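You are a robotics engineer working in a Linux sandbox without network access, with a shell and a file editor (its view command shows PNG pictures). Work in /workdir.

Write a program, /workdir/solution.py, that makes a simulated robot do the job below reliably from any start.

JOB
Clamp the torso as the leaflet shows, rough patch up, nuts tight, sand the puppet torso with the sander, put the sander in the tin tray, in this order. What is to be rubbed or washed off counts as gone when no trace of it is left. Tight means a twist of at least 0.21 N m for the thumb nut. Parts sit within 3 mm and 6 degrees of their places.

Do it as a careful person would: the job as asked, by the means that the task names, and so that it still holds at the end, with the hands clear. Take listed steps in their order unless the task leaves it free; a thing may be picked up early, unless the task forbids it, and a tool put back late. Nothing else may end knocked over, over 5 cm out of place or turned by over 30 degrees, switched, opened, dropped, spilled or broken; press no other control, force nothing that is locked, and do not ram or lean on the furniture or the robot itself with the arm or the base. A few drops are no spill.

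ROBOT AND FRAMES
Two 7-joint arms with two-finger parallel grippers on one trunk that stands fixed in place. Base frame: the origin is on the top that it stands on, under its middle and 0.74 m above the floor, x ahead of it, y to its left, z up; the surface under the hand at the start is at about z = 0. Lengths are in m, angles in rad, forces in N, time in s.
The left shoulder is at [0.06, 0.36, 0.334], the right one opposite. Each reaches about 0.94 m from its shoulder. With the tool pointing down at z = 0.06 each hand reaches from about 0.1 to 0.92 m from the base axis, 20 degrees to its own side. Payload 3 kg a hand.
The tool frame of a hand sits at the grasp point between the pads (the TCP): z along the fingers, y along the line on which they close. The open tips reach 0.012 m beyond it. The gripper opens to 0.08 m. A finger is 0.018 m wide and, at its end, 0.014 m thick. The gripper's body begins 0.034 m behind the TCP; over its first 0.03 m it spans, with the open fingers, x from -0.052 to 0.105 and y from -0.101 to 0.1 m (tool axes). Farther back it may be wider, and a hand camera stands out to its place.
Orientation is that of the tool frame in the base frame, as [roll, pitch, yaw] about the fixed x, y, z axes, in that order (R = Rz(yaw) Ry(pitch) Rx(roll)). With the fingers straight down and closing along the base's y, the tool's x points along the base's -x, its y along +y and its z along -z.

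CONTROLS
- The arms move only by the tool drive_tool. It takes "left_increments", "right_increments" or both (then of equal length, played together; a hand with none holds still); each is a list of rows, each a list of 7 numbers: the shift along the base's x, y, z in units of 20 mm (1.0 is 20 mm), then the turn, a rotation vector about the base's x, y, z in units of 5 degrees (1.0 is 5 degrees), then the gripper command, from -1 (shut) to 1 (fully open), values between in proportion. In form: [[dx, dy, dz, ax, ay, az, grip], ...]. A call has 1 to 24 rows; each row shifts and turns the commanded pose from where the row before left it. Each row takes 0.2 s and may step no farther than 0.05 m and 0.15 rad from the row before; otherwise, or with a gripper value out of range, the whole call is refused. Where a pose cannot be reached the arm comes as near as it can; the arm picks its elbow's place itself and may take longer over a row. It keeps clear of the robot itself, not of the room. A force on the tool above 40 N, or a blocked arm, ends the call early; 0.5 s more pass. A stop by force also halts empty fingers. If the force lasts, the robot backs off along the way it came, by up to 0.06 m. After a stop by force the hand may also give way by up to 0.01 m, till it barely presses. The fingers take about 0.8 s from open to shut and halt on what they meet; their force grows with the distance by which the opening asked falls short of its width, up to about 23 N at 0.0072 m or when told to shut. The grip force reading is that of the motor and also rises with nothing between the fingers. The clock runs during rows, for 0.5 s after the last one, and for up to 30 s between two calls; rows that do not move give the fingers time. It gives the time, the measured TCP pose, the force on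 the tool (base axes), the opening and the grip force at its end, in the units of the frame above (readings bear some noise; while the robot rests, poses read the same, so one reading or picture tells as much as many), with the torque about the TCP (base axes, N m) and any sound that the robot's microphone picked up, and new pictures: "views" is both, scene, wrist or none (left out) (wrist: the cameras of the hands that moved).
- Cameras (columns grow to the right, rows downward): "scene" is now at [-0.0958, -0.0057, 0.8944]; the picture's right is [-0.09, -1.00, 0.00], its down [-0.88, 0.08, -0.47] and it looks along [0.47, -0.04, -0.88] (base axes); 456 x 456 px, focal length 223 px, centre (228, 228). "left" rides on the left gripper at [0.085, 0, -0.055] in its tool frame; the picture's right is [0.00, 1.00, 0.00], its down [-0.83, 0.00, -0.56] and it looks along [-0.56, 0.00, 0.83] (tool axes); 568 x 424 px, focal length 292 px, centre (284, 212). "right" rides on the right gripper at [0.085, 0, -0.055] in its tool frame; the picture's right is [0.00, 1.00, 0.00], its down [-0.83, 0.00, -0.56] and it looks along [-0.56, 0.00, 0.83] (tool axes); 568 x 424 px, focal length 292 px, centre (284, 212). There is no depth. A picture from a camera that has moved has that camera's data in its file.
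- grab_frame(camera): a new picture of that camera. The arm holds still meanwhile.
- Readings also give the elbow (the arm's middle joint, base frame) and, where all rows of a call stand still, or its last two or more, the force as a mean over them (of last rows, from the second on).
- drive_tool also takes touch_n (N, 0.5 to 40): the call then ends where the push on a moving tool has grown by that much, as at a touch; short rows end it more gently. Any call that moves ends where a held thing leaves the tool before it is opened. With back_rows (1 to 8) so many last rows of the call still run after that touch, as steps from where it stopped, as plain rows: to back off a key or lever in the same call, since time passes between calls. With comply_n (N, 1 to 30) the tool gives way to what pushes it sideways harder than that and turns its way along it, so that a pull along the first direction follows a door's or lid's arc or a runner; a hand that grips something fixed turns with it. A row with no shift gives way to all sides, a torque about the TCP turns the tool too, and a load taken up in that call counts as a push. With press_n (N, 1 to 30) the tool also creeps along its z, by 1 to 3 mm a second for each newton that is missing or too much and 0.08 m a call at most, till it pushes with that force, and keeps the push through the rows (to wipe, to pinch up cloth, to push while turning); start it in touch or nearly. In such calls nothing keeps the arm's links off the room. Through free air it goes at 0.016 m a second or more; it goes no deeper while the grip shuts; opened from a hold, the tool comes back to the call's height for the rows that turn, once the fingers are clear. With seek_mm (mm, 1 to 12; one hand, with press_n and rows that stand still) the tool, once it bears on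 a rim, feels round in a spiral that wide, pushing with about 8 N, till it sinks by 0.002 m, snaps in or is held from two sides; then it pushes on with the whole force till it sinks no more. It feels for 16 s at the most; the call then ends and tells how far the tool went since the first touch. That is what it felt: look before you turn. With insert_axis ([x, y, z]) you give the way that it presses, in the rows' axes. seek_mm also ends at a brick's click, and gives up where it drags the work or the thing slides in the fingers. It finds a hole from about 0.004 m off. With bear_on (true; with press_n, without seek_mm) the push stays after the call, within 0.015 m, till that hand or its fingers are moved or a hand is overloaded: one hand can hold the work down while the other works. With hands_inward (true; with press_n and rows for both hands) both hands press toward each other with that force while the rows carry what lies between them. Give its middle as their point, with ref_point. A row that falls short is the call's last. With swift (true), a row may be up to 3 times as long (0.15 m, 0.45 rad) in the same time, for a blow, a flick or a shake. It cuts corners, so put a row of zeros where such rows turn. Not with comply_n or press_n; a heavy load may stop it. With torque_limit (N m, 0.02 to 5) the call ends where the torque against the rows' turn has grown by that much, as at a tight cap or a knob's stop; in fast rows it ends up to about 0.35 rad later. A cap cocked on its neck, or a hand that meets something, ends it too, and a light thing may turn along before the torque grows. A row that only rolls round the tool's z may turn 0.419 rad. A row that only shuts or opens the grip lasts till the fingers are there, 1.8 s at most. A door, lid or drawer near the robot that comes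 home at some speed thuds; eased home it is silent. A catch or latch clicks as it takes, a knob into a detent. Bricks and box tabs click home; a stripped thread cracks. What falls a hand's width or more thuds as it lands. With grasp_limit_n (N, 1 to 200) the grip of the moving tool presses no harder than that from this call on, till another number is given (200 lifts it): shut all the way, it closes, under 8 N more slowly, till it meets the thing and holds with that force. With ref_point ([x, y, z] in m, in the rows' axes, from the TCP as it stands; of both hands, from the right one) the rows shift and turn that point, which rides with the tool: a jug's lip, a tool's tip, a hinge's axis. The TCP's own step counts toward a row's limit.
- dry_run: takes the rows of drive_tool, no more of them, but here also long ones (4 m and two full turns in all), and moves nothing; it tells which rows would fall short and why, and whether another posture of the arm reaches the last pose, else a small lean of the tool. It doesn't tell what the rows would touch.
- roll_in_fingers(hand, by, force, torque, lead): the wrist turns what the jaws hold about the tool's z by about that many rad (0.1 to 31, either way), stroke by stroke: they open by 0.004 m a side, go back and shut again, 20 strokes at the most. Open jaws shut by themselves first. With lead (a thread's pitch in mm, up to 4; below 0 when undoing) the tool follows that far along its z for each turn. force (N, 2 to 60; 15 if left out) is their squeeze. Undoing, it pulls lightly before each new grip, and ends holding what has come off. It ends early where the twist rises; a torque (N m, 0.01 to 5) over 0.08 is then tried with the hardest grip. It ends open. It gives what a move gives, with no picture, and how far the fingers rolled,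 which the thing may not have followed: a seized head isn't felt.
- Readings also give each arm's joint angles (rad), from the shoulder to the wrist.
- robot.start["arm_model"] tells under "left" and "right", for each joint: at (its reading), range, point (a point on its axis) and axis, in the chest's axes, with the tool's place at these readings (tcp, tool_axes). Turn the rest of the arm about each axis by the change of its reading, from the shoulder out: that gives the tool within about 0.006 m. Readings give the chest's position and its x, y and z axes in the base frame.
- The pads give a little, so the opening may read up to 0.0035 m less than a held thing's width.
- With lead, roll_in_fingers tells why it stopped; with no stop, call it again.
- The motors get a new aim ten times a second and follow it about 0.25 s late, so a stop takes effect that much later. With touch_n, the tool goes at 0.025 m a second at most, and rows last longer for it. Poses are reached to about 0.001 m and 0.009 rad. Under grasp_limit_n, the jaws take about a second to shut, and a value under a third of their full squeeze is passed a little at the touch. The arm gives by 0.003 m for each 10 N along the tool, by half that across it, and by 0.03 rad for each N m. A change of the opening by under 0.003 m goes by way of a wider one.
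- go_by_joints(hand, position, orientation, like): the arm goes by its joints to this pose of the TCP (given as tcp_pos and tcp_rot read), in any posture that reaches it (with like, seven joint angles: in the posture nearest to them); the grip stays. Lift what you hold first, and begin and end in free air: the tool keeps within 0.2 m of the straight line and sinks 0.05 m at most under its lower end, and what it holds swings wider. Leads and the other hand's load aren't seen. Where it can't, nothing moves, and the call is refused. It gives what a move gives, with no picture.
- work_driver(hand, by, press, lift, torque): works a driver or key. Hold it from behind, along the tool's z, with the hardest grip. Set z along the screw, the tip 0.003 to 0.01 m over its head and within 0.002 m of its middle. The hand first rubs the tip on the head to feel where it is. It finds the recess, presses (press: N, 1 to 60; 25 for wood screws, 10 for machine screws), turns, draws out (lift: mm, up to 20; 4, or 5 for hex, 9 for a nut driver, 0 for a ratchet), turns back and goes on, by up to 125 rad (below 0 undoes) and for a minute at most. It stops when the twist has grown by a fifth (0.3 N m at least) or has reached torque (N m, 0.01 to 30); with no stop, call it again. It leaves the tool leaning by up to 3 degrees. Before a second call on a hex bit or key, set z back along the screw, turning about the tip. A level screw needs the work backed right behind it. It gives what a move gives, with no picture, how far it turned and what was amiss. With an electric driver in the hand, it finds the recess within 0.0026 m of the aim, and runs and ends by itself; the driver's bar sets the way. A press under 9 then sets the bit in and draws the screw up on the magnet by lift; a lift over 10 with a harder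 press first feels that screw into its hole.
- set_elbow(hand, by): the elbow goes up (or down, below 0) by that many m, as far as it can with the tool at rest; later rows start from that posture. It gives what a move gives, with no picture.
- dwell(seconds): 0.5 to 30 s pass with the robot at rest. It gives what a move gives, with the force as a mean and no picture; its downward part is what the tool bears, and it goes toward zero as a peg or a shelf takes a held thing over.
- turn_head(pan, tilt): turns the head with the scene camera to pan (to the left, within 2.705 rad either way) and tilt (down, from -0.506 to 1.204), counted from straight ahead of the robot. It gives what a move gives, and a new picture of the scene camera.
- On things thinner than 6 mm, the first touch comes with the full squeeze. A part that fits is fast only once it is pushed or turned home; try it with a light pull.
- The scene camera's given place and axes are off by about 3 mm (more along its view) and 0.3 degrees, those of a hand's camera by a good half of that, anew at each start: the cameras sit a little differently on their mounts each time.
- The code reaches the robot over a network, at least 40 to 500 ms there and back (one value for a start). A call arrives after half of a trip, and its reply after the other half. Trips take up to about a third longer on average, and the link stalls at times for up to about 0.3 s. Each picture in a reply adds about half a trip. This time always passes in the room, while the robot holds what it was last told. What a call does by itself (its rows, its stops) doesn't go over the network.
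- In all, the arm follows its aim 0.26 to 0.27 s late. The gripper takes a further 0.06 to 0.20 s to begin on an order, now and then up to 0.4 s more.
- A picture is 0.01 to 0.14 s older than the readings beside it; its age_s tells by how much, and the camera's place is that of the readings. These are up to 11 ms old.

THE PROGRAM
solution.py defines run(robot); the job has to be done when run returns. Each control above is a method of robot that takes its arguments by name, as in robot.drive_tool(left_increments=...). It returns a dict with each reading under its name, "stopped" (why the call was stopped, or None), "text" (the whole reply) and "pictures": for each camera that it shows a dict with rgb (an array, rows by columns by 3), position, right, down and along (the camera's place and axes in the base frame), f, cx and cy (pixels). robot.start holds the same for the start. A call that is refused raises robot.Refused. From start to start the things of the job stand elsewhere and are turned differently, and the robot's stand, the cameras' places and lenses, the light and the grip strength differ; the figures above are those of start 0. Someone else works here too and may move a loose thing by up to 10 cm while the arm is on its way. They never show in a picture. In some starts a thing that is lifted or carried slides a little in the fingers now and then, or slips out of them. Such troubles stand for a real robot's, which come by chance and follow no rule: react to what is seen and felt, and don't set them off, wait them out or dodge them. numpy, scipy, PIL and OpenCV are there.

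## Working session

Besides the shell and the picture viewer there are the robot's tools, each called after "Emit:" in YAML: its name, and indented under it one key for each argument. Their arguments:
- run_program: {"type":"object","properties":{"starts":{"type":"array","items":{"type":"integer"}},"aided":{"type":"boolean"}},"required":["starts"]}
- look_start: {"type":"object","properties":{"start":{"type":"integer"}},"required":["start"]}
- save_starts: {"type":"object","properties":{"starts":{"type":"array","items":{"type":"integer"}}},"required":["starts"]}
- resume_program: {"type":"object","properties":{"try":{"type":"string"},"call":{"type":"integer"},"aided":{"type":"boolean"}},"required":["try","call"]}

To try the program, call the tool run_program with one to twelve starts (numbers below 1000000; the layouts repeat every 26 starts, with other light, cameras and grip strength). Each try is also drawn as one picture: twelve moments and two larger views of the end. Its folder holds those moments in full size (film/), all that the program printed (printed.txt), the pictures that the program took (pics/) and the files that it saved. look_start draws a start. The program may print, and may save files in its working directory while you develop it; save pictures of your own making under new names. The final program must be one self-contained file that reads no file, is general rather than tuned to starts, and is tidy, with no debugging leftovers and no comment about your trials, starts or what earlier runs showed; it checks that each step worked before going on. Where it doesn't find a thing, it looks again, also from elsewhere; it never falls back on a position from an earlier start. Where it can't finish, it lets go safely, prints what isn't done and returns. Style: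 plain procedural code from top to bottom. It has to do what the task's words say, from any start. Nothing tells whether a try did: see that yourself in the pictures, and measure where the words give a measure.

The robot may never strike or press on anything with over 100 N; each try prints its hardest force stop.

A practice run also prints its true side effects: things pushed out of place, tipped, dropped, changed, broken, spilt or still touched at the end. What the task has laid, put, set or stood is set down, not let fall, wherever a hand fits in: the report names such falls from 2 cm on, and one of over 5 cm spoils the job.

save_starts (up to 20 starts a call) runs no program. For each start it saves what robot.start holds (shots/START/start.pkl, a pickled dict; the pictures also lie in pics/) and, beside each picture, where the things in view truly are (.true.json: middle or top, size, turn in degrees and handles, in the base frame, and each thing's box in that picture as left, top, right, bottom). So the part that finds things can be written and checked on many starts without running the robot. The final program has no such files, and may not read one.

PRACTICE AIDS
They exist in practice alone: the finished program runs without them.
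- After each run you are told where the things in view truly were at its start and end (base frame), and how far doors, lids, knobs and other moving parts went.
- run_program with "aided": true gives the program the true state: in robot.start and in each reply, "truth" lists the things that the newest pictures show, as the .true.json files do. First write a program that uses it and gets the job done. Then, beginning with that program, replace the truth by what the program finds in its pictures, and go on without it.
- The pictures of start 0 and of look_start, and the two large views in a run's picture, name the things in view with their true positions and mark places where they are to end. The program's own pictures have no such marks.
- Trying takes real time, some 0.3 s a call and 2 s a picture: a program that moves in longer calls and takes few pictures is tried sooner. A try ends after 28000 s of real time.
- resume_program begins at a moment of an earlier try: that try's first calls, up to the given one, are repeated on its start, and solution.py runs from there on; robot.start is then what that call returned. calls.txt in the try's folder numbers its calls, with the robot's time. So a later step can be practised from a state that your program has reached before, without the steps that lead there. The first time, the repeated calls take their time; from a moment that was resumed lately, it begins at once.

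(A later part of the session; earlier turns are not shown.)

```bash
cd /workdir; cat dev/p00_head.py dev/p10_kin.py dev/p20_move.py
```

```text
"""Clamp the puppet torso in its jig, sand its rough patch and put the sander in the tin tray."""
import cv2
import numpy as np
from scipy import ndimage
from scipy.sparse.csgraph import shortest_path
from scipy.spatial.distance import cdist
from scipy.spatial.transform import Rotation

HANDS = ('left', 'right')
UP = np.array([0.0, 0.0, 1.0])
state = {}


class Setback(Exception):
    """Something went wrong with a step."""


# ---------------------------------------------------------------- poses (4 x 4 matrices)

def pose(position=(0, 0, 0), turn=(0, 0, 0)):
    T = np.eye(4)
    T[:3, :3] = Rotation.from_rotvec(turn).as_matrix()
    T[:3, 3] = position
    return T


def flat_pose(x, y, z, yaw):
    return pose((x, y, z), (0, 0, yaw))


def inverse(T):
    return np.linalg.inv(T)


def apply(T, points):
    """The points moved by a pose, or by each of a stack of poses."""
    return np.asarray(points) @ np.swapaxes(T[..., :3, :3], -1, -2) + (T[:3, 3] if T.ndim == 2 else T[:, None, :3, 3])


def raised(T, height):
    return pose((0, 0, height)) @ T


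def backed(tool, height):
    """The tool drawn back along its own axis till it is that much higher."""
    return tool @ pose((0, 0, height / min(tool[2, 2], -0.6)))


def yaw_of(T):
    return np.arctan2(T[1, 0], T[0, 0])


def turn_of(T):
    return Rotation.from_matrix(T[:3, :3]).as_rotvec()


def gap_between(A, B):
    """Distance and angle between two poses."""
    return np.linalg.norm(A[:3, 3] - B[:3, 3]), np.linalg.norm(turn_of(inverse(A) @ B))


def unit(v):
    return v / np.maximum(np.linalg.norm(v, axis=-1, keepdims=True), 1e-12)


def tool_down(position, yaw, lean=0.0):
    """Fingers down, the hand camera facing along yaw; a lean turns the camera further down."""
    return flat_pose(*position, yaw) @ pose(turn=(0, np.pi + lean, 0))


# ---------------------------------------------------------------- the arms and the room

HAND_BALLS = np.array([[0, y, z, 0.024] for y in (-0.08, -0.04, 0, 0.04, 0.08) for z in (-0.054, -0.09)]
                      + [[-0.035, 0, -0.058, 0.019], [0.087, 0, -0.064, 0.023], [0, 0.04, -0.005, 0.017], [0, -0.04, -0.005, 0.017],
                         [0, 0, -0.14, 0.055], [0, 0, -0.2, 0.05], [0, 0, -0.26, 0.052]])
MAST_BALLS = np.vstack([[0, 0, 0.025, 0.052], [0.048, 0, 0.088, 0.028],
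                        np.linspace([0, 0, 0.1, 0.036], [-0.13, 0, 0.9, 0.05], 24)])


def arm_frames(hand, q):
    """Joint points, joint axes and tool poses for a batch of joint angles."""
    model = state['arm_model'][hand]
    q = np.atleast_2d(q)
    R = np.tile(np.eye(3), (len(q), 1, 1))
    t = np.tile(np.array(state['reading']['chest position'], float), (len(q), 1))
    points, axes = [], []
    for j in range(7):
        point, axis = np.array(model['point'][j]), unit(np.array(model['axis'][j]))
        points.append(R @ point + t)
        axes.append(R @ axis)
        K = np.cross(np.eye(3), axis)
        angle = (q[:, j] - model['at'][j])[:, None, None]
        R = R @ (np.eye(3) + np.sin(angle) * K + (1 - np.cos(angle)) * (K @ K))
        t = points[-1] - R @ point
    tool = np.tile(np.eye(4), (len(q), 1, 1))
    tool[:, :3, :3] = R @ np.array(model['tool_axes']).T
    tool[:, :3, 3] = R @ np.array(model['tcp']) + t
    return np.stack(points, 1), np.stack(axes, 1), tool


def arm_balls(hand, q):
    """Balls that cover the arm's foot (6), its links (8) and its hand: centres and radii."""
    points, axes, tool = arm_frames(hand, q)
    shoulder, upper, elbow, wrist = points[:, 1], points[:, 2], points[:, 3], points[:, 4]
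    foot = [shoulder - drop * UP for drop in (0.29, 0.25, 0.21, 0.1)] + [shoulder + side * axes[:, 1] for side in (-0.06, 0.06)]
    links = [(2 * shoulder + upper) / 3, (shoulder + 2 * upper) / 3, upper,
             *[elbow + part * (wrist - elbow) for part in (0, 0.25, 0.5, 0.75, 1)]]
    radii = np.r_[0.105, 0.105, 0.105, 0.085, 0.09, 0.09, 0.08, 0.075, 0.075, 0.1, 0.085, 0.075, 0.07, 0.085, HAND_BALLS[:, 3]]
    return np.concatenate([np.stack(foot + links, 1), apply(tool, HAND_BALLS[:, :3])], 1), radii


def other(hand):
    return HANDS[hand == 'left']


def joints(hand):
    return np.array(state['reading'][hand + '_joint angles'], float)


def ball_clearances(hand, centres, radii, other_arm=None):
    """Room left by each row of balls: to the walls and the leaflet, and to the mast, the arm's foot and the other arm.

    The other arm is taken to be at rest unless its posture is given.
    """
    room = np.full(len(centres), 1.0)
    for point, normal in state['edges'][:2]:
        room = np.minimum(room, ((centres - point) @ normal - radii).min(1))
    if state['leaflet'] is not None:
        local = apply(inverse(state['leaflet']), centres)
        outside = np.maximum(np.abs(local[..., 0]) - 0.21, local[..., 2] - 0.27)
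        in_front = -0.87 * local[..., 1] + 0.49 * local[..., 2]
        room = np.minimum(room, (np.maximum(outside, in_front) - radii).min(1))
    resting, sizes = arm_balls(other(hand), state['resting'][other(hand)] if other_arm is None else other_arm)
    fixed = np.vstack([resting[0], resting[0, :4] * [1, -1, 1], MAST_BALLS[:, :3]])
    body = (cdist(centres.reshape(-1, 3), fixed) - np.r_[sizes[:4], sizes[4:] + 0.018, sizes[:4], MAST_BALLS[:, 3]]).min(1)
    return room, (body.reshape(len(centres), -1) - radii).min(1)


def clearances(hand, q, other_arm=None):
    """Room left, for each posture, to the walls and the leaflet and to the rest of the robot."""
    centres, radii = arm_balls(hand, q)
    room, body = ball_clearances(hand, centres[:, 7:], radii[7:], other_arm)
    own = np.linalg.norm(centres[:, 13:, None] - centres[:, None, 4:7], axis=-1) - radii[13:, None] - radii[4:7]
    return room, np.minimum(body, own.min((1, 2)))


def tightness(room, body):
    cost = 6 * np.maximum(0, 1 - room / 0.06) ** 2 + 6 * np.maximum(0, 1 - body / 0.05) ** 2
    return np.where((room < 0.012) | (body < 0.002), np.inf, cost)


def solve_joints(hand, targets, seeds):
    """Joint angles near the seeds for the tool poses, and whether each pose is reached."""
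    low, high = np.array(state['arm_model'][hand]['range']).T
    q = np.clip(seeds, low, high)
    for round_ in range(30):
        points, axes, tool = arm_frames(hand, q)
        turn = Rotation.from_matrix(targets[:, :3, :3] @ tool[:, :3, :3].transpose(0, 2, 1)).as_rotvec()
        error = np.hstack([targets[:, :3, 3] - tool[:, :3, 3], 0.3 * turn])
        size = np.linalg.norm(error, axis=1)
        if size.max() < 2e-4 and round_ > 15:
            break
        J = np.concatenate([np.cross(axes, tool[:, None, :3, 3] - points), 0.3 * axes], 2)
        error *= np.minimum(1, 0.15 / np.maximum(size, 1e-9))[:, None]
        away = (0.5 * (np.maximum(0, low + 0.35 - q) - np.maximum(0, q + 0.35 - high)) * (round_ < 15))[:, :, None]
        across = J.transpose(0, 2, 1)
        step = away + J @ np.linalg.solve(across @ J + 2e-4 * np.eye(6), error[:, :, None] - across @ away)
        q = np.clip(q + step[:, :, 0], low, high)
    return q, size < 1.5e-3


def posture_cost(hand, q):
    """Low for roomy postures with the elbow up; infinite for those that don't fit."""
    low, high = np.array(state['arm_model'][hand]['range']).T
    spare = np.minimum(q - low, high - q)
    elbow_height = arm_frames(hand, q)[0][:, 3, 2]
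    cost = tightness(*clearances(hand, q)) + 3 * (np.maximum(0, 1 - spare / 0.3) ** 2).sum(1)
    cost += q ** 2 @ [0, 1.5, 0.15, 0, 0.1, 0, 0] + 6 * np.maximum(0, 0.5 - elbow_height)
    for refused in state['refused postures'][hand]:
        cost += 12 * (np.abs(q - refused).max(1) < 0.3)
    return np.where(spare.min(1) < 0.03, np.inf, cost)


def postures(hand, routes):
    """For each route, a list of tool poses, some postures in which to begin it and their costs."""
    routes = np.array(routes)
    model = state['arm_model'][hand]
    seeds = [[-swivel, 0.3, swivel, 2.3 + 0.2 * abs(wrist), wrist, 0.7 - 0.35 * abs(wrist), 0]
             for swivel in (-1.0, -0.5, 0.0, 0.5, 1.0) for wrist in (-2.4, -1.2, 0.0, 1.2, 2.4)]
    seeds = np.tile(seeds + [joints(hand)], (len(routes), 1, 1))
    reach = routes[:, 0, :2, 3] - np.array(model['point'][0][:2])
    seeds[:, :-1, 0] += np.arctan2(reach[:, 1:], reach[:, :1]) * np.sign(model['axis'][0][2])
    routes = np.repeat(routes, seeds.shape[1], 0)
    q, cost, path = seeds.reshape(-1, 7), 0, []
    _, axes, tools = arm_frames(hand, q)
    now, wanted = tools[:, :3, 0], routes[:, 0, :3, 0]
    roll = np.arctan2((np.cross(now, wanted) * axes[:, 6]).sum(1), (now * wanted).sum(1))
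    middle = np.mean(model['range'][6])
    q[:, 6] = (q[:, 6] + roll - middle + np.pi) % (2 * np.pi) + middle - np.pi
    for targets in routes.transpose(1, 0, 2, 3):
        q, reached = solve_joints(hand, targets, q)
        cost = np.maximum(cost, np.where(reached, posture_cost(hand, q), np.inf))
        path.append(q)
    cost[np.abs(np.diff(path, axis=0)).max((0, 2), initial=0) > 1.0] = np.inf
    return path[0].reshape(seeds.shape), cost.reshape(seeds.shape[:2])


# ---------------------------------------------------------------- moving

SAFE_HEIGHT = 0.115
FOLDED = np.array([0, -0.3, 0, 1.35, 0, 2.09, 0])
STILL = (np.zeros(3), np.zeros(3))
HAND_CORNERS = np.array([[0, 0.055, 0.012], [0, -0.055, 0.012], [0.105, 0, -0.045], [-0.052, 0, -0.04],
                         [0, 0.1, -0.034], [0, -0.1, -0.034]])
CAMERA_IN_TOOL = np.array([[0, -0.828, -0.561, 0.085], [1, 0, 0, 0], [0, -0.561, 0.828, -0.055], [0, 0, 0, 1]])


def keep(reading):
    """Takes in the robot's reply, and notices if a held thing is gone."""
    state['reading'] = reading
    for hand, (name, _) in list(state['held'].items()):
        if finger_gap(hand) < 0.012:
            del state['held'][hand]
            state['disturbed'].add(name)
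            state['last places'][name] = tool_pose(hand)[:3, 3]
            raise Setback(f'the {name} slipped out of the fingers')
    return reading


def tool_pose(hand):
    T = pose(state['reading'][hand + '_tcp_pos'])
    T[:3, :3] = Rotation.from_euler('xyz', state['reading'][hand + '_tcp_rot']).as_matrix()
    return T


def finger_gap(hand):
    return state['reading'][hand + '_finger_gap']


def force_on(hand):
    return np.array(state['reading'][hand + '_force'])


def drive(robot, hand, steps, **options):
    """Plays steps of (shift, turn) in m and rad with the hand's present grip. Returns why it stopped early, or None."""
    rows = [[*(np.asarray(shift) / 0.02), *(np.degrees(turn) / 5), state['opening'][hand] / 0.04 - 1] for shift, turn in steps]
    stopped = keep(robot.drive_tool(**{hand + '_increments': np.array(rows).tolist()}, **options))['stopped']
    for shift, turn in steps:
        aim = state['aim'][hand]
        state['aim'][hand] = pose(aim[:3, 3] + shift, turn) @ pose(turn=turn_of(aim))
    if stopped or options.keys() & {'press_n', 'comply_n'}:
        state['aim'][hand] = tool_pose(hand)
    return stopped


def slide(robot, hand, target, step=0.02, **options):
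    """Moves the tool in a straight line. Returns why it stopped early, or None."""
    start = state['aim'][hand]
    shift, turn = target[:3, 3] - start[:3, 3], turn_of(target @ inverse(start))
    count = int(max(1, np.ceil(np.linalg.norm(shift) / step), np.ceil(np.linalg.norm(turn) / 0.12)))
    for first in range(0, count, 24):
        stopped = drive(robot, hand, [(shift / count, turn / count)] * min(24, count - first), **options)
        if stopped:
            return stopped
    return None


def set_grip(robot, hand, opening):
    state['opening'][hand] = min(opening, 0.08)
    drive(robot, hand, [STILL] * 4)


def go(robot, hand, target, q=None):
    """One move by the joints, which also is the most exact way to make a small correction."""
    like = joints(hand) if q is None else q
    try:
        reading = keep(robot.go_by_joints(hand=hand, position=target[:3, 3].tolist(), like=like.tolist(),
                                          orientation=Rotation.from_matrix(target[:3, :3]).as_euler('xyz').tolist()))
    except robot.Refused:
        return False
    state['aim'][hand] = tool_pose(hand) if reading['stopped'] else target
    return not reading['stopped']


def way_is_free(hand, start, end):
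    """Whether the straight way in joint space stays clear of everything and near the tool's straight line."""
    q = np.linspace(start, end, 5 + int(np.abs(end - start).max() / 0.08))
    tool = arm_frames(hand, q)[2]
    room, body = clearances(hand, q, joints(other(hand)))
    lowest = apply(tool, np.vstack([HAND_CORNERS, load_points(hand)]))[:, :, 2].min(1)
    tcp = tool[:, :3, 3]
    astray = np.linalg.norm(tcp[:, None] - np.linspace(tcp[0], tcp[-1], 20), axis=-1).min(1).max()
    return (room.min() >= min(0.04, room[0], room[-1]) - 0.003 and body.min() >= min(0.04, body[0], body[-1]) - 0.003
            and lowest.min() >= min(SAFE_HEIGHT, lowest[0], lowest[-1]) - 0.006
            and astray < 0.18 and tcp[:, 2].min() > min(tcp[0, 2], tcp[-1, 2]) - 0.04)


def plan_way(hand, end):
    """Postures to pass on the way to the posture end; none if no way is found."""
    start = joints(hand)
    if way_is_free(hand, start, end):
        return [end]
    low, high = np.array(state['arm_model'][hand]['range']).T
    random = state['random']
    ends = arm_frames(hand, np.array([start, end]))[2]
    lifted = [solve_joints(hand, np.array([raised(T, h) for h in (0.04, 0.1, 0.2)]), np.tile(q, (3, 1)))[0]
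              for T, q in zip(ends, (start, end))]
    between = start + (end - start) * random.uniform(-0.1, 1.1, (250, 7)) + random.normal(0, 0.25, (250, 7))
    between[:, [1, 3]] -= random.uniform(0, 0.4, (250, 2))
    nearby = [q + random.normal(0, 0.2, (40, 7)) for q in (start, end)]
    nodes = np.clip(np.vstack([*lifted, between, *nearby]), low + 0.1, high - 0.1)
    tools = arm_frames(hand, nodes)[2]
    spare = np.minimum(*clearances(hand, nodes, joints(other(hand))))
    fits = (spare > 0.04) & (tools[:, 2, 2] < 0.2) & (tools[:, 2, 3] > SAFE_HEIGHT + 0.06)
    nodes = np.vstack([start, nodes[fits], end])
    lengths = np.linalg.norm((nodes[:, None] - nodes) * [2, 2, 1.5, 1.5, 0.7, 0.7, 0.4], axis=-1) + 0.5
    checked = set()
    for _ in range(600):
        before = shortest_path(lengths, method='D', indices=0, return_predecessors=True)[1]
        path = [len(nodes) - 1]
        while before[path[0]] >= 0:
            path.insert(0, before[path[0]])
        if path[0] != 0:
            return []
        for a, b in zip(path, path[1:]):
            if (a, b) not in checked and not way_is_free(hand, nodes[a], nodes[b]):
                lengths[a, b] = lengths[b, a] = np.inf
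                break
            checked.add((a, b))
        else:
            return list(nodes[path[1:]])
    return []


def travel(robot, hand, target, end):
    """Takes the tool through free air to the target, in the posture end. Returns whether it got there."""
    for stride in (0.8, 0.3):
        way = plan_way(hand, end)
        stops = [q for a, b in zip([joints(hand), *way], way)
                 for q in np.linspace(a, b, 2 + int(np.linalg.norm((b - a) * [1, 1, 1, 1, 1, 1, 0.5]) / stride))[1:]]
        if way and all(go(robot, hand, arm_frames(hand, q)[2][0], q) for q in stops[:-1]) and go(robot, hand, target, end):
            return True
        if way and state['reading']['stopped']:
            state['bumps'] += 1
            state['refused postures'][hand].append(end)
            raise Setback(f'the {hand} arm met something on its way')
    return False


def begin_route(robot, hand, routes, penalties=0.0):
    """Travels to the start of the best route that the arm can follow. Returns its number, or None."""
    q, cost = postures(hand, routes)
    if np.isfinite(cost.min()):
        park(robot, other(hand))
        state['working'] = hand
    cost = cost + np.reshape(penalties, (-1, 1)) + 0.15 * np.abs(q - joints(hand)).sum(2)
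    for _ in range(6):
        number, posture = np.unravel_index(cost.argmin(), cost.shape)
        if not np.isfinite(cost.min()):
            break
        if travel(robot, hand, routes[number][0], q[number, posture]):
            return number
        state['refused postures'][hand].append(q[number, posture])
        cost[np.abs(q - q[number, posture]).max(2) < 0.3] = np.inf
    return None


def by_ease(hands, routes):
    """The hands, the one that can best follow one of the routes first."""
    return sorted(hands, key=lambda hand: postures(hand, routes)[1].min() + (hand != state['working']))


def choose_resting_postures():
    """An arm rests folded up high, turned as far outward as the walls allow."""
    for hand in HANDS:
        q = np.tile(FOLDED, (15, 1))
        q[:, 0] = np.linspace(-0.6, 1.3, 15)
        spare = np.minimum(*clearances(hand, q))
        state['resting'][hand] = q[np.argmax(spare > min(0.03, spare.max() - 0.01))]


def park(robot, hand):
    end = state['resting'][hand]
    if np.abs(end - joints(hand)).max() > 0.2 and not travel(robot, hand, arm_frames(hand, end)[2][0], end):
        raise Setback(f'the {hand} arm found no way to its resting place')


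def viewing_pose(point, distance, yaw, lean):
    """The tool pose at which its camera has the point ahead, a little clear of the fingers."""
    T = tool_down((0, 0, 0), yaw, lean)
    return pose(point - apply(T @ CAMERA_IN_TOOL, distance * unit(np.array([0, -0.12, 1])))) @ T
```

```bash
cd /workdir; cat dev/p30_fit.py dev/p40_shapes.py
```

```text
# ---------------------------------------------------------------- shapes, and fitting them to the edges in pictures

def solid(*lofts):
    """A triangle mesh of lofts. A loft is a stack of rings with equally many points each, closed at both ends."""
    vertices, faces = [], []
    for rings in lofts:
        rings = np.asarray(rings, float)
        count, size = rings.shape[:2]
        index = sum(map(len, vertices)) + np.arange(count * size).reshape(count, size)
        caps = np.repeat(index[-1, -1] + np.array([[1], [2]]), size, 1)
        a = np.vstack([caps[:1], index, caps[1:]])
        b = np.roll(a, -1, 1)
        triangles = np.vstack([np.stack([a[1:-1], b[1:-1], b[2:]], -1).reshape(-1, 3)[:-size],
                               np.stack([a[:-2], b[1:-1], a[1:-1]], -1).reshape(-1, 3)[:size],
                               np.stack([a[1:-1], b[2:], a[2:]], -1).reshape(-1, 3)[:-size],
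                               np.stack([a[-2], b[-2], a[-1]], -1)])
        vertices.append(np.vstack([rings.reshape(-1, 3), rings[[0, -1]].mean(1)]))
        corners = np.vstack(vertices)[triangles]
        faces.append(triangles if np.linalg.det(corners - corners.mean((0, 1))).sum() > 0 else triangles[:, ::-1])
    vertices, faces = np.vstack(vertices) / 1000, np.vstack(faces)
    corners = vertices[faces]
    normals = unit(np.cross(corners[:, 1] - corners[:, 0], corners[:, 2] - corners[:, 0]))
    sides = np.sort(np.stack([faces, np.roll(faces, -1, 1)], -1).reshape(-1, 2), axis=1)
    order = np.lexsort(sides.T)
    edges, beside = sides[order[::2]], (order // 3).reshape(-1, 2)
    sharp = (normals[beside[:, 0]] * normals[beside[:, 1]]).sum(1) < 0.55
    boxes = np.array([[np.min(rings, (0, 1)), np.max(rings, (0, 1))] for rings in lofts]) / 1000
    return dict(vertices=vertices, faces=faces, normals=normals, edges=edges, beside=beside, sharp=sharp, boxes=boxes)


def ring(z, radius, x=0.0, y=0.0, count=16):
    angle = np.arange(count) * 2 * np.pi / count
    return np.stack([x + radius * np.cos(angle), y + radius * np.sin(angle), np.full(count, z)], 1)


def rounded(z, length, width, corner):
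    angle = (np.arange(4)[:, None] + np.linspace(0, 1, 4)).ravel() * np.pi / 2
    signs = np.repeat([[1, 1], [-1, 1], [-1, -1], [1, -1]], 4, 0)
    outline = signs * [length / 2 - corner, width / 2 - corner] + corner * np.stack([np.cos(angle), np.sin(angle)], 1)
    return np.c_[outline, np.full(16, z)]


def beam(x, width, stations):
    """A block along y; at each station (y, bottom, top) its cross-section is a rectangle."""
    return [[(x - width / 2, y, bottom), (x + width / 2, y, bottom), (x + width / 2, y, top), (x - width / 2, y, top)]
            for y, bottom, top in stations]


def notch(half_length, half_width, rim, depth, power=2.0):
    """Stations (y, level) along a face with a rounded notch in its middle."""
    across = np.sin(np.linspace(-1.35, 1.35, 13)) / np.sin(1.35)
    sink = (1 - np.abs(0.97 * across) ** power) ** (1 / power)
    level = rim + depth * (sink - sink[0]) / (1 - sink[0])
    return [(-half_length, rim), *zip(half_width * across, level), (half_length, rim)]


def oval(x, half_width, half_height, power=2.0, z=0.0):
    angle = (np.arange(28) + 0.5) * 2 * np.pi / 28
    c, s = np.cos(angle), np.sin(angle)
    radius = (np.abs(c) ** power + np.abs(s) ** power) ** (-1 / power)
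    return np.stack([np.full(28, x), half_width * radius * c, z + half_height * radius * s], 1)


def make_view(reading, camera):
    """A picture with what is needed to relate it to the room."""
    picture = reading['pictures'][camera]
    given = pose(picture['position'])
    given[:3, :3] = Rotation.from_matrix(np.stack([picture['right'], picture['down'], picture['along']], 1)).as_matrix()
    view = dict(camera=camera, rgb=picture['rgb'], given=given, f=picture['f'], centre=np.array([picture['cx'], picture['cy']]) - 0.5,
                tones=cv2.GaussianBlur(np.log(picture['rgb'].astype(np.float32) + 25), (0, 0), 0.6),
                postures={hand: joints(hand) for hand in HANDS})
    if camera in HANDS:
        view.update(tool=tool_pose(camera), gap=finger_gap(camera))
    return view


def shrunk(view, factor):
    tones = cv2.resize(view['tones'], None, fx=1 / factor, fy=1 / factor, interpolation=cv2.INTER_AREA)
    return {**view, 'tones': tones, 'f': view['f'] / factor, 'centre': (view['centre'] + 0.5) / factor - 0.5}


def camera_pose(view):
    return view['given'] @ state['camera_error'][view['camera']]


def project(view, points, camera=None):
    local = apply(inverse(camera_pose(view) if camera is None else camera), points)
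    return view['centre'] + view['f'] * local[..., :2] / np.maximum(local[..., 2:], 1e-3)


def point_at_height(view, pixels, z):
    camera = camera_pose(view)
    offsets = (np.asarray(pixels) - view['centre']) / view['f']
    rays = np.concatenate([offsets, np.ones(offsets.shape[:-1] + (1,))], -1) @ camera[:3, :3].T
    return camera[:3, 3] + rays * (z - camera[2, 3]) / np.minimum(rays[..., 2:], -1e-3)


def sample(image, pixels):
    grid = np.asarray(pixels, np.float32)
    values = cv2.remap(image, grid.reshape(len(grid), -1, 2), None, cv2.INTER_LINEAR, borderMode=cv2.BORDER_REPLICATE)
    return values.reshape(grid.shape[:-1] + image.shape[2:])


def hidden_by(shape, eye, points):
    """Which points the shape hides from the eye (all in the shape's frame)."""
    corners = shape['vertices'][shape['faces']] - eye
    corners = corners[(corners[:, 0] * shape['normals']).sum(1) < -1e-5]
    corners = corners[np.abs(np.linalg.det(corners)) > 1e-14]
    weights = ((points - eye) @ np.linalg.inv(corners).transpose(1, 0, 2).reshape(3, -1)).reshape(len(points), -1, 3)
    return ((weights.min(2) > 0) & (weights.sum(2) > 1.008)).any(1)


def in_sight(view, points, others=()):
    """Which points lie in the picture, hidden neither by the hand nor by the others, given as (shape, pose)."""
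    pixels, eye = project(view, points), camera_pose(view)[:3, 3]
    seen = ((pixels > 3) & (pixels < np.array(view['tones'].shape[1::-1]) - 4)).all(1)
    if 'tool' in view:
        halves = [(FINGER, view['tool'] @ pose(turn=(0, 0, side)) @ pose((0, view['gap'] / 2, 0))) for side in (0, np.pi)]
        others = [*others, *halves, (PALM, view['tool'])]
    for shape, T in others:
        if seen.any():
            seen[seen] = ~hidden_by(shape, apply(inverse(T), eye), apply(inverse(T), points[seen]))
    return seen


def outline(shape, T, view, others=(), spacing=4.0):
    """Points on the edges that the view should show: edge numbers and places along them."""
    eye = apply(inverse(T), camera_pose(view)[:3, 3])
    facing = ((eye - shape['vertices'][shape['faces'][:, 0]]) * shape['normals']).sum(1)[shape['beside']] > 0
    chosen = np.flatnonzero((facing[:, 0] != facing[:, 1]) | (shape['sharp'] & facing[:, 0]))
    ends = project(view, apply(T, shape['vertices']))[shape['edges'][chosen]]
    run = np.r_[0, np.cumsum(np.minimum(np.linalg.norm(ends[:, 1] - ends[:, 0], axis=1), 600))]
    marks = np.arange(spacing / 2, run[-1], max(spacing, run[-1] / 600))
    which = np.searchsorted(run, marks) - 1
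    edge, along = chosen[which], (marks - run[which]) / (run[which + 1] - run[which])
    points = edge_points(shape, edge, along)
    seen = in_sight(view, apply(T, points), others)
    if seen.any():
        seen[seen] = ~hidden_by(shape, eye, points[seen])
    return edge[seen], along[seen]


def edge_points(shape, edge, along):
    ends = shape['vertices'][shape['edges'][edge]]
    return ends[:, 0] + along[:, None] * (ends[:, 1] - ends[:, 0])


def match_edges(shape, T, view, edge, along, reach):
    """Looks across each outline point for the picture's edge: its pixel, the normal and how clear it is."""
    pixels = project(view, apply(T, edge_points(shape, edge, along)))
    tangent = unit(project(view, apply(T, edge_points(shape, edge, along + 0.01))) - pixels)
    normal = tangent[:, ::-1] * [1, -1]
    steps = np.arange(-reach - 1, reach + 1.01, 0.5)
    grid = pixels[:, None, None] + steps[:, None, None] * normal[:, None, None] + np.array([[-1.2], [0], [1.2]]) * tangent[:, None, None]
    profile = sample(view['tones'], grid).mean(2)
    slope = profile[:, 2:] - profile[:, :-2]
    grey = slope.mean(2, keepdims=True)
    strength = np.sqrt(grey[..., 0] ** 2 + 4 * ((slope - grey) ** 2).sum(2))
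    middle = strength[:, 1:-1]
    peaks = (middle >= strength[:, :-2]) & (middle > strength[:, 2:])
    best = (peaks * np.sqrt(middle) * np.exp(-0.5 * (steps[2:-2] / reach) ** 2)).argmax(1)
    rows = np.arange(len(best))
    left, top, right = (strength[rows, best + k] for k in range(3))
    offset = steps[2:-2][best] + 0.25 * (left - right) / np.minimum(left - 2 * top + right, -1e-6)
    clarity = np.clip((top - 0.015) / 0.05, 0, 1) * peaks[rows, best]
    return pixels + np.clip(offset, -reach - 1, reach + 1)[:, None] * normal, normal, clarity


def fit(shape, T, views, freedom, reaches=(8, 5, 3, 2, 1.5), others=(), camera_freedom=None):
    """Moves the shape till its edges lie on those in the views. Returns its pose and the share of edges found.

    freedom is the spread allowed for the three shifts and three turns in the shape's own axes. With camera_freedom
    the error in the camera's given pose is fitted as well.
    """
    camera = views[0]['camera']
    spread = np.r_[freedom, np.zeros(6) if camera_freedom is None else camera_freedom]
    start, error = T, state['camera_error'][camera]
    x, share = np.zeros(12), 0.0

    def misses(x, matches):
        placed, shift = start @ pose(*(x * spread)[:6].reshape(2, 3)), pose(*(x * spread)[6:].reshape(2, 3))
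        return np.concatenate([((project(view, apply(placed, points), view['given'] @ error @ shift if view['camera'] == camera else None)
                                 - pixels) * normal).sum(1) for view, points, pixels, normal, _ in matches])

    for reach in reaches:
        matches = []
        for view in views:
            edge, along = outline(shape, T, view, others)
            if len(edge):
                matches.append((view, edge_points(shape, edge, along), *match_edges(shape, T, view, edge, along, reach)))
        if sum(len(match[1]) for match in matches) < 12:
            return T, 0.0
        clarity = np.concatenate([match[4] for match in matches])
        miss = misses(x, matches)
        J = np.stack([(misses(x + 1e-3 * step, matches) - miss) / 1e-3 if free else 0 * miss
                      for step, free in zip(np.eye(12), spread)], 1)
        step = np.zeros(12)
        for _ in range(6):
            weight = clarity / (1 + ((miss + J @ step) / (0.35 * reach)) ** 2) ** 2
            step = np.linalg.solve(J.T @ (J * weight[:, None]) + np.eye(12), -J.T @ (weight * miss) - x)
        x = x + step
        share = np.mean((np.abs(miss + J @ step) < 1.0) * np.minimum(1, 2 * clarity))
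        T = start @ pose(*(x * spread)[:6].reshape(2, 3))
        state['camera_error'][camera] = error @ pose(*(x * spread)[6:].reshape(2, 3))
    return T, share


# ---------------------------------------------------------------- the things of the job (shapes in mm)

def star(z, radius, lobes=0.0):
    angle = np.arange(36) * np.pi / 18
    reach = radius + lobes * np.cos(6 * angle)
    return np.stack([reach * np.cos(angle), reach * np.sin(angle), np.full(36, z)], 1)


def holes(z):
    return [[ring(z, 4.55, 0, y), ring(z + 0.05, 4.55, 0, y)] for y in (-42, 42)]


FINGER = solid([[(-11.5, y0, z), (11.5, y0, z), (11.5, y1, z), (-11.5, y1, z)]
                for z, y0, y1 in [(-45, 0, 30), (-13, 0, 21), (13, 0, 16)]])
PALM = solid(beam(0, 50, [(-100, -80, -34), (100, -80, -34)]))
TORSO_STATIONS = [(-78, 29), (-76.5, 30), (-70, 30), (-65.3, 25), (-34, 25), (-30, 27.6), (-14, 29), (3, 37.4), (8.5, 39),
                  (38.5, 39), (47.5, 33), (52.5, 18)]
SHAPES = dict(
    jig=solid(beam(0, 220, [(-72, 0, 18), (72, 0, 18)]),
              beam(71.3, 20, [(y, 18, z) for y, z in notch(30, 11.7, 51.5, -11.5)]),
              *[[ring(18, 3.8, -45, y), ring(90.7, 3.8, -45, y), ring(92, 3.2, -45, y)] for y in (-42, 42)],
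              *[[ring(18, 4, x, y, 10), ring(19.3, 4, x, y, 10)] for x in (-96, 96) for y in (-60, 60)]),
    cradle=solid(beam(0, 26, [(y, 0, z) for y, z in notch(58, 25.6, 34, -15.3, 5.3)]), *holes(34)),
    bar=solid(beam(0, 26, [(y, z, 26) for y, z in notch(58, 26.7, 0, 14.8, 3.9)]), *holes(26)),
    torso=solid([oval(x, half, 0.6 * half, 3) for x, half in TORSO_STATIONS], [oval(52, 11, 11), oval(78, 11, 11)]),
    nut=solid([star(0.3, 8.8), star(4.8, 8.8), star(5.7, 14.1, 1.47), star(6.7, 15.1, 1.47), star(14.3, 15.1, 1.47),
               star(15.8, 14.4, 1.47), star(16.5, 12.8, 1.47), star(17, 6)], *[[ring(z, 4.1), ring(z + 0.05, 4.1)] for z in (0, 17)]),
    sander=solid([rounded(0, 41.2, 69, 3.5), rounded(27.5, 41.2, 68.4, 3.5), rounded(30, 39.5, 66.7, 3), rounded(31.5, 34, 61, 2)]),
    tray=solid([rounded(0, 118, 103, 9), rounded(18, 123, 108, 10.5)]),
    rest=solid(beam(0, 166, [(-32, 0, 7), (32, 0, 7)]), beam(-49, 23.5, [(-32, 7, 14.5), (32, 7, 14.5)]),
               beam(67, 15.7, [(y, 7, z) for y, z in notch(30, 12, 27, -9, 20)])),
    leaflet=solid([[(x, y, z) for y, z in ((0, 0), (150, 265), (190, 0))] for x in (-210, 210)]))

SYMMETRY = dict(cradle=2, bar=2, torso=1, nut=6, sander=2, tray=2)
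# The ways in which a part may lie, as turns from upright (degrees). With each go the holds on it from above:
# their headings (degrees), the width between the fingers and the range of places over the part's middle (mm).
LIES = dict(
    cradle=[((0, 0, 0), (90, -90), 26, (0, 0, 20), (0, 46, 24)),
            ((0, 180, 0), (90, -90), 26, (0, 30, 18), (0, 48, 26)),
            ((0, -90, 0), (90, -90), 34, (0, 36, 16), (0, 50, 23))],
    bar=[((0, 0, 0), (90, -90), 26, (0, 0, 17), (0, 46, 23)),
         ((0, 180, 0), (90, -90), 26, (0, 34, 16), (0, 48, 22)),
         ((0, -90, 0), (90, -90), 26, (0, 36, 16), (0, 50, 23))],
    sander=[((0, 0, 0), (90, -90), 42, (0, 0, 18), (0, 22, 26)),
            ((0, 180, 0), (90, -90), 42, (0, 8, 18), (0, 26, 28)),
            ((0, -90, 0), (90, -90), 31, (0, 8, 24), (0, 28, 38)),
            ((90, 0, 0), (0, 180), 31, (0, 0, 54), (0, 0, 66))],
    torso=[((0, 0, 0), (0, 180), 58, (-52, 0, 26), (-23, 0, 30)),
           ((180, 0, 0), (0, 180), 52, (-60, 0, 22), (-42, 0, 30)),
           ((90, 0, 0), (0, 180), 46, (20, 0, 49), (36, 0, 56))],
    nut=[((0, 0, 0), range(0, 360, 60), 30, (0, 0, 14), (0, 0, 18)),
         ((0, 180, 0), range(30, 360, 60), 30, (0, 0, 14), (0, 0, 17)),
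         ((0, -90, 0), (90, -90), 17, (0, 0, 18), (0, 0, 28))])


def kind_of(name):
    return name.split()[-1]


def shape_of(name):
    return SHAPES[kind_of(name)]


def lying(name, turn=(0, 0, 0)):
    """The pose of the thing turned by so many degrees, on the bench with its middle over the origin."""
    turned = pose(turn=np.radians(turn))
    points = apply(turned, shape_of(name)['vertices'])
    return pose(-np.r_[(points.min(0) + points.max(0))[:2] / 2, points[:, 2].min()]) @ turned


def lie_of(name, T):
    """The entry of LIES that comes nearest to the pose."""
    return max(LIES[kind_of(name)], key=lambda lie: lying(name, lie[0])[2, :3] @ T[2, :3])


def moved(shape, T):
    return {**shape, 'vertices': apply(T, shape['vertices']), 'normals': shape['normals'] @ T[:3, :3].T}


def load_points(hand):
    """Points of what the hand holds, in the tool's frame."""
    if hand not in state['held']:
        return np.zeros((0, 3))
    name, in_hand = state['held'][hand]
    return apply(in_hand, shape_of(name)['vertices'][::7])
```

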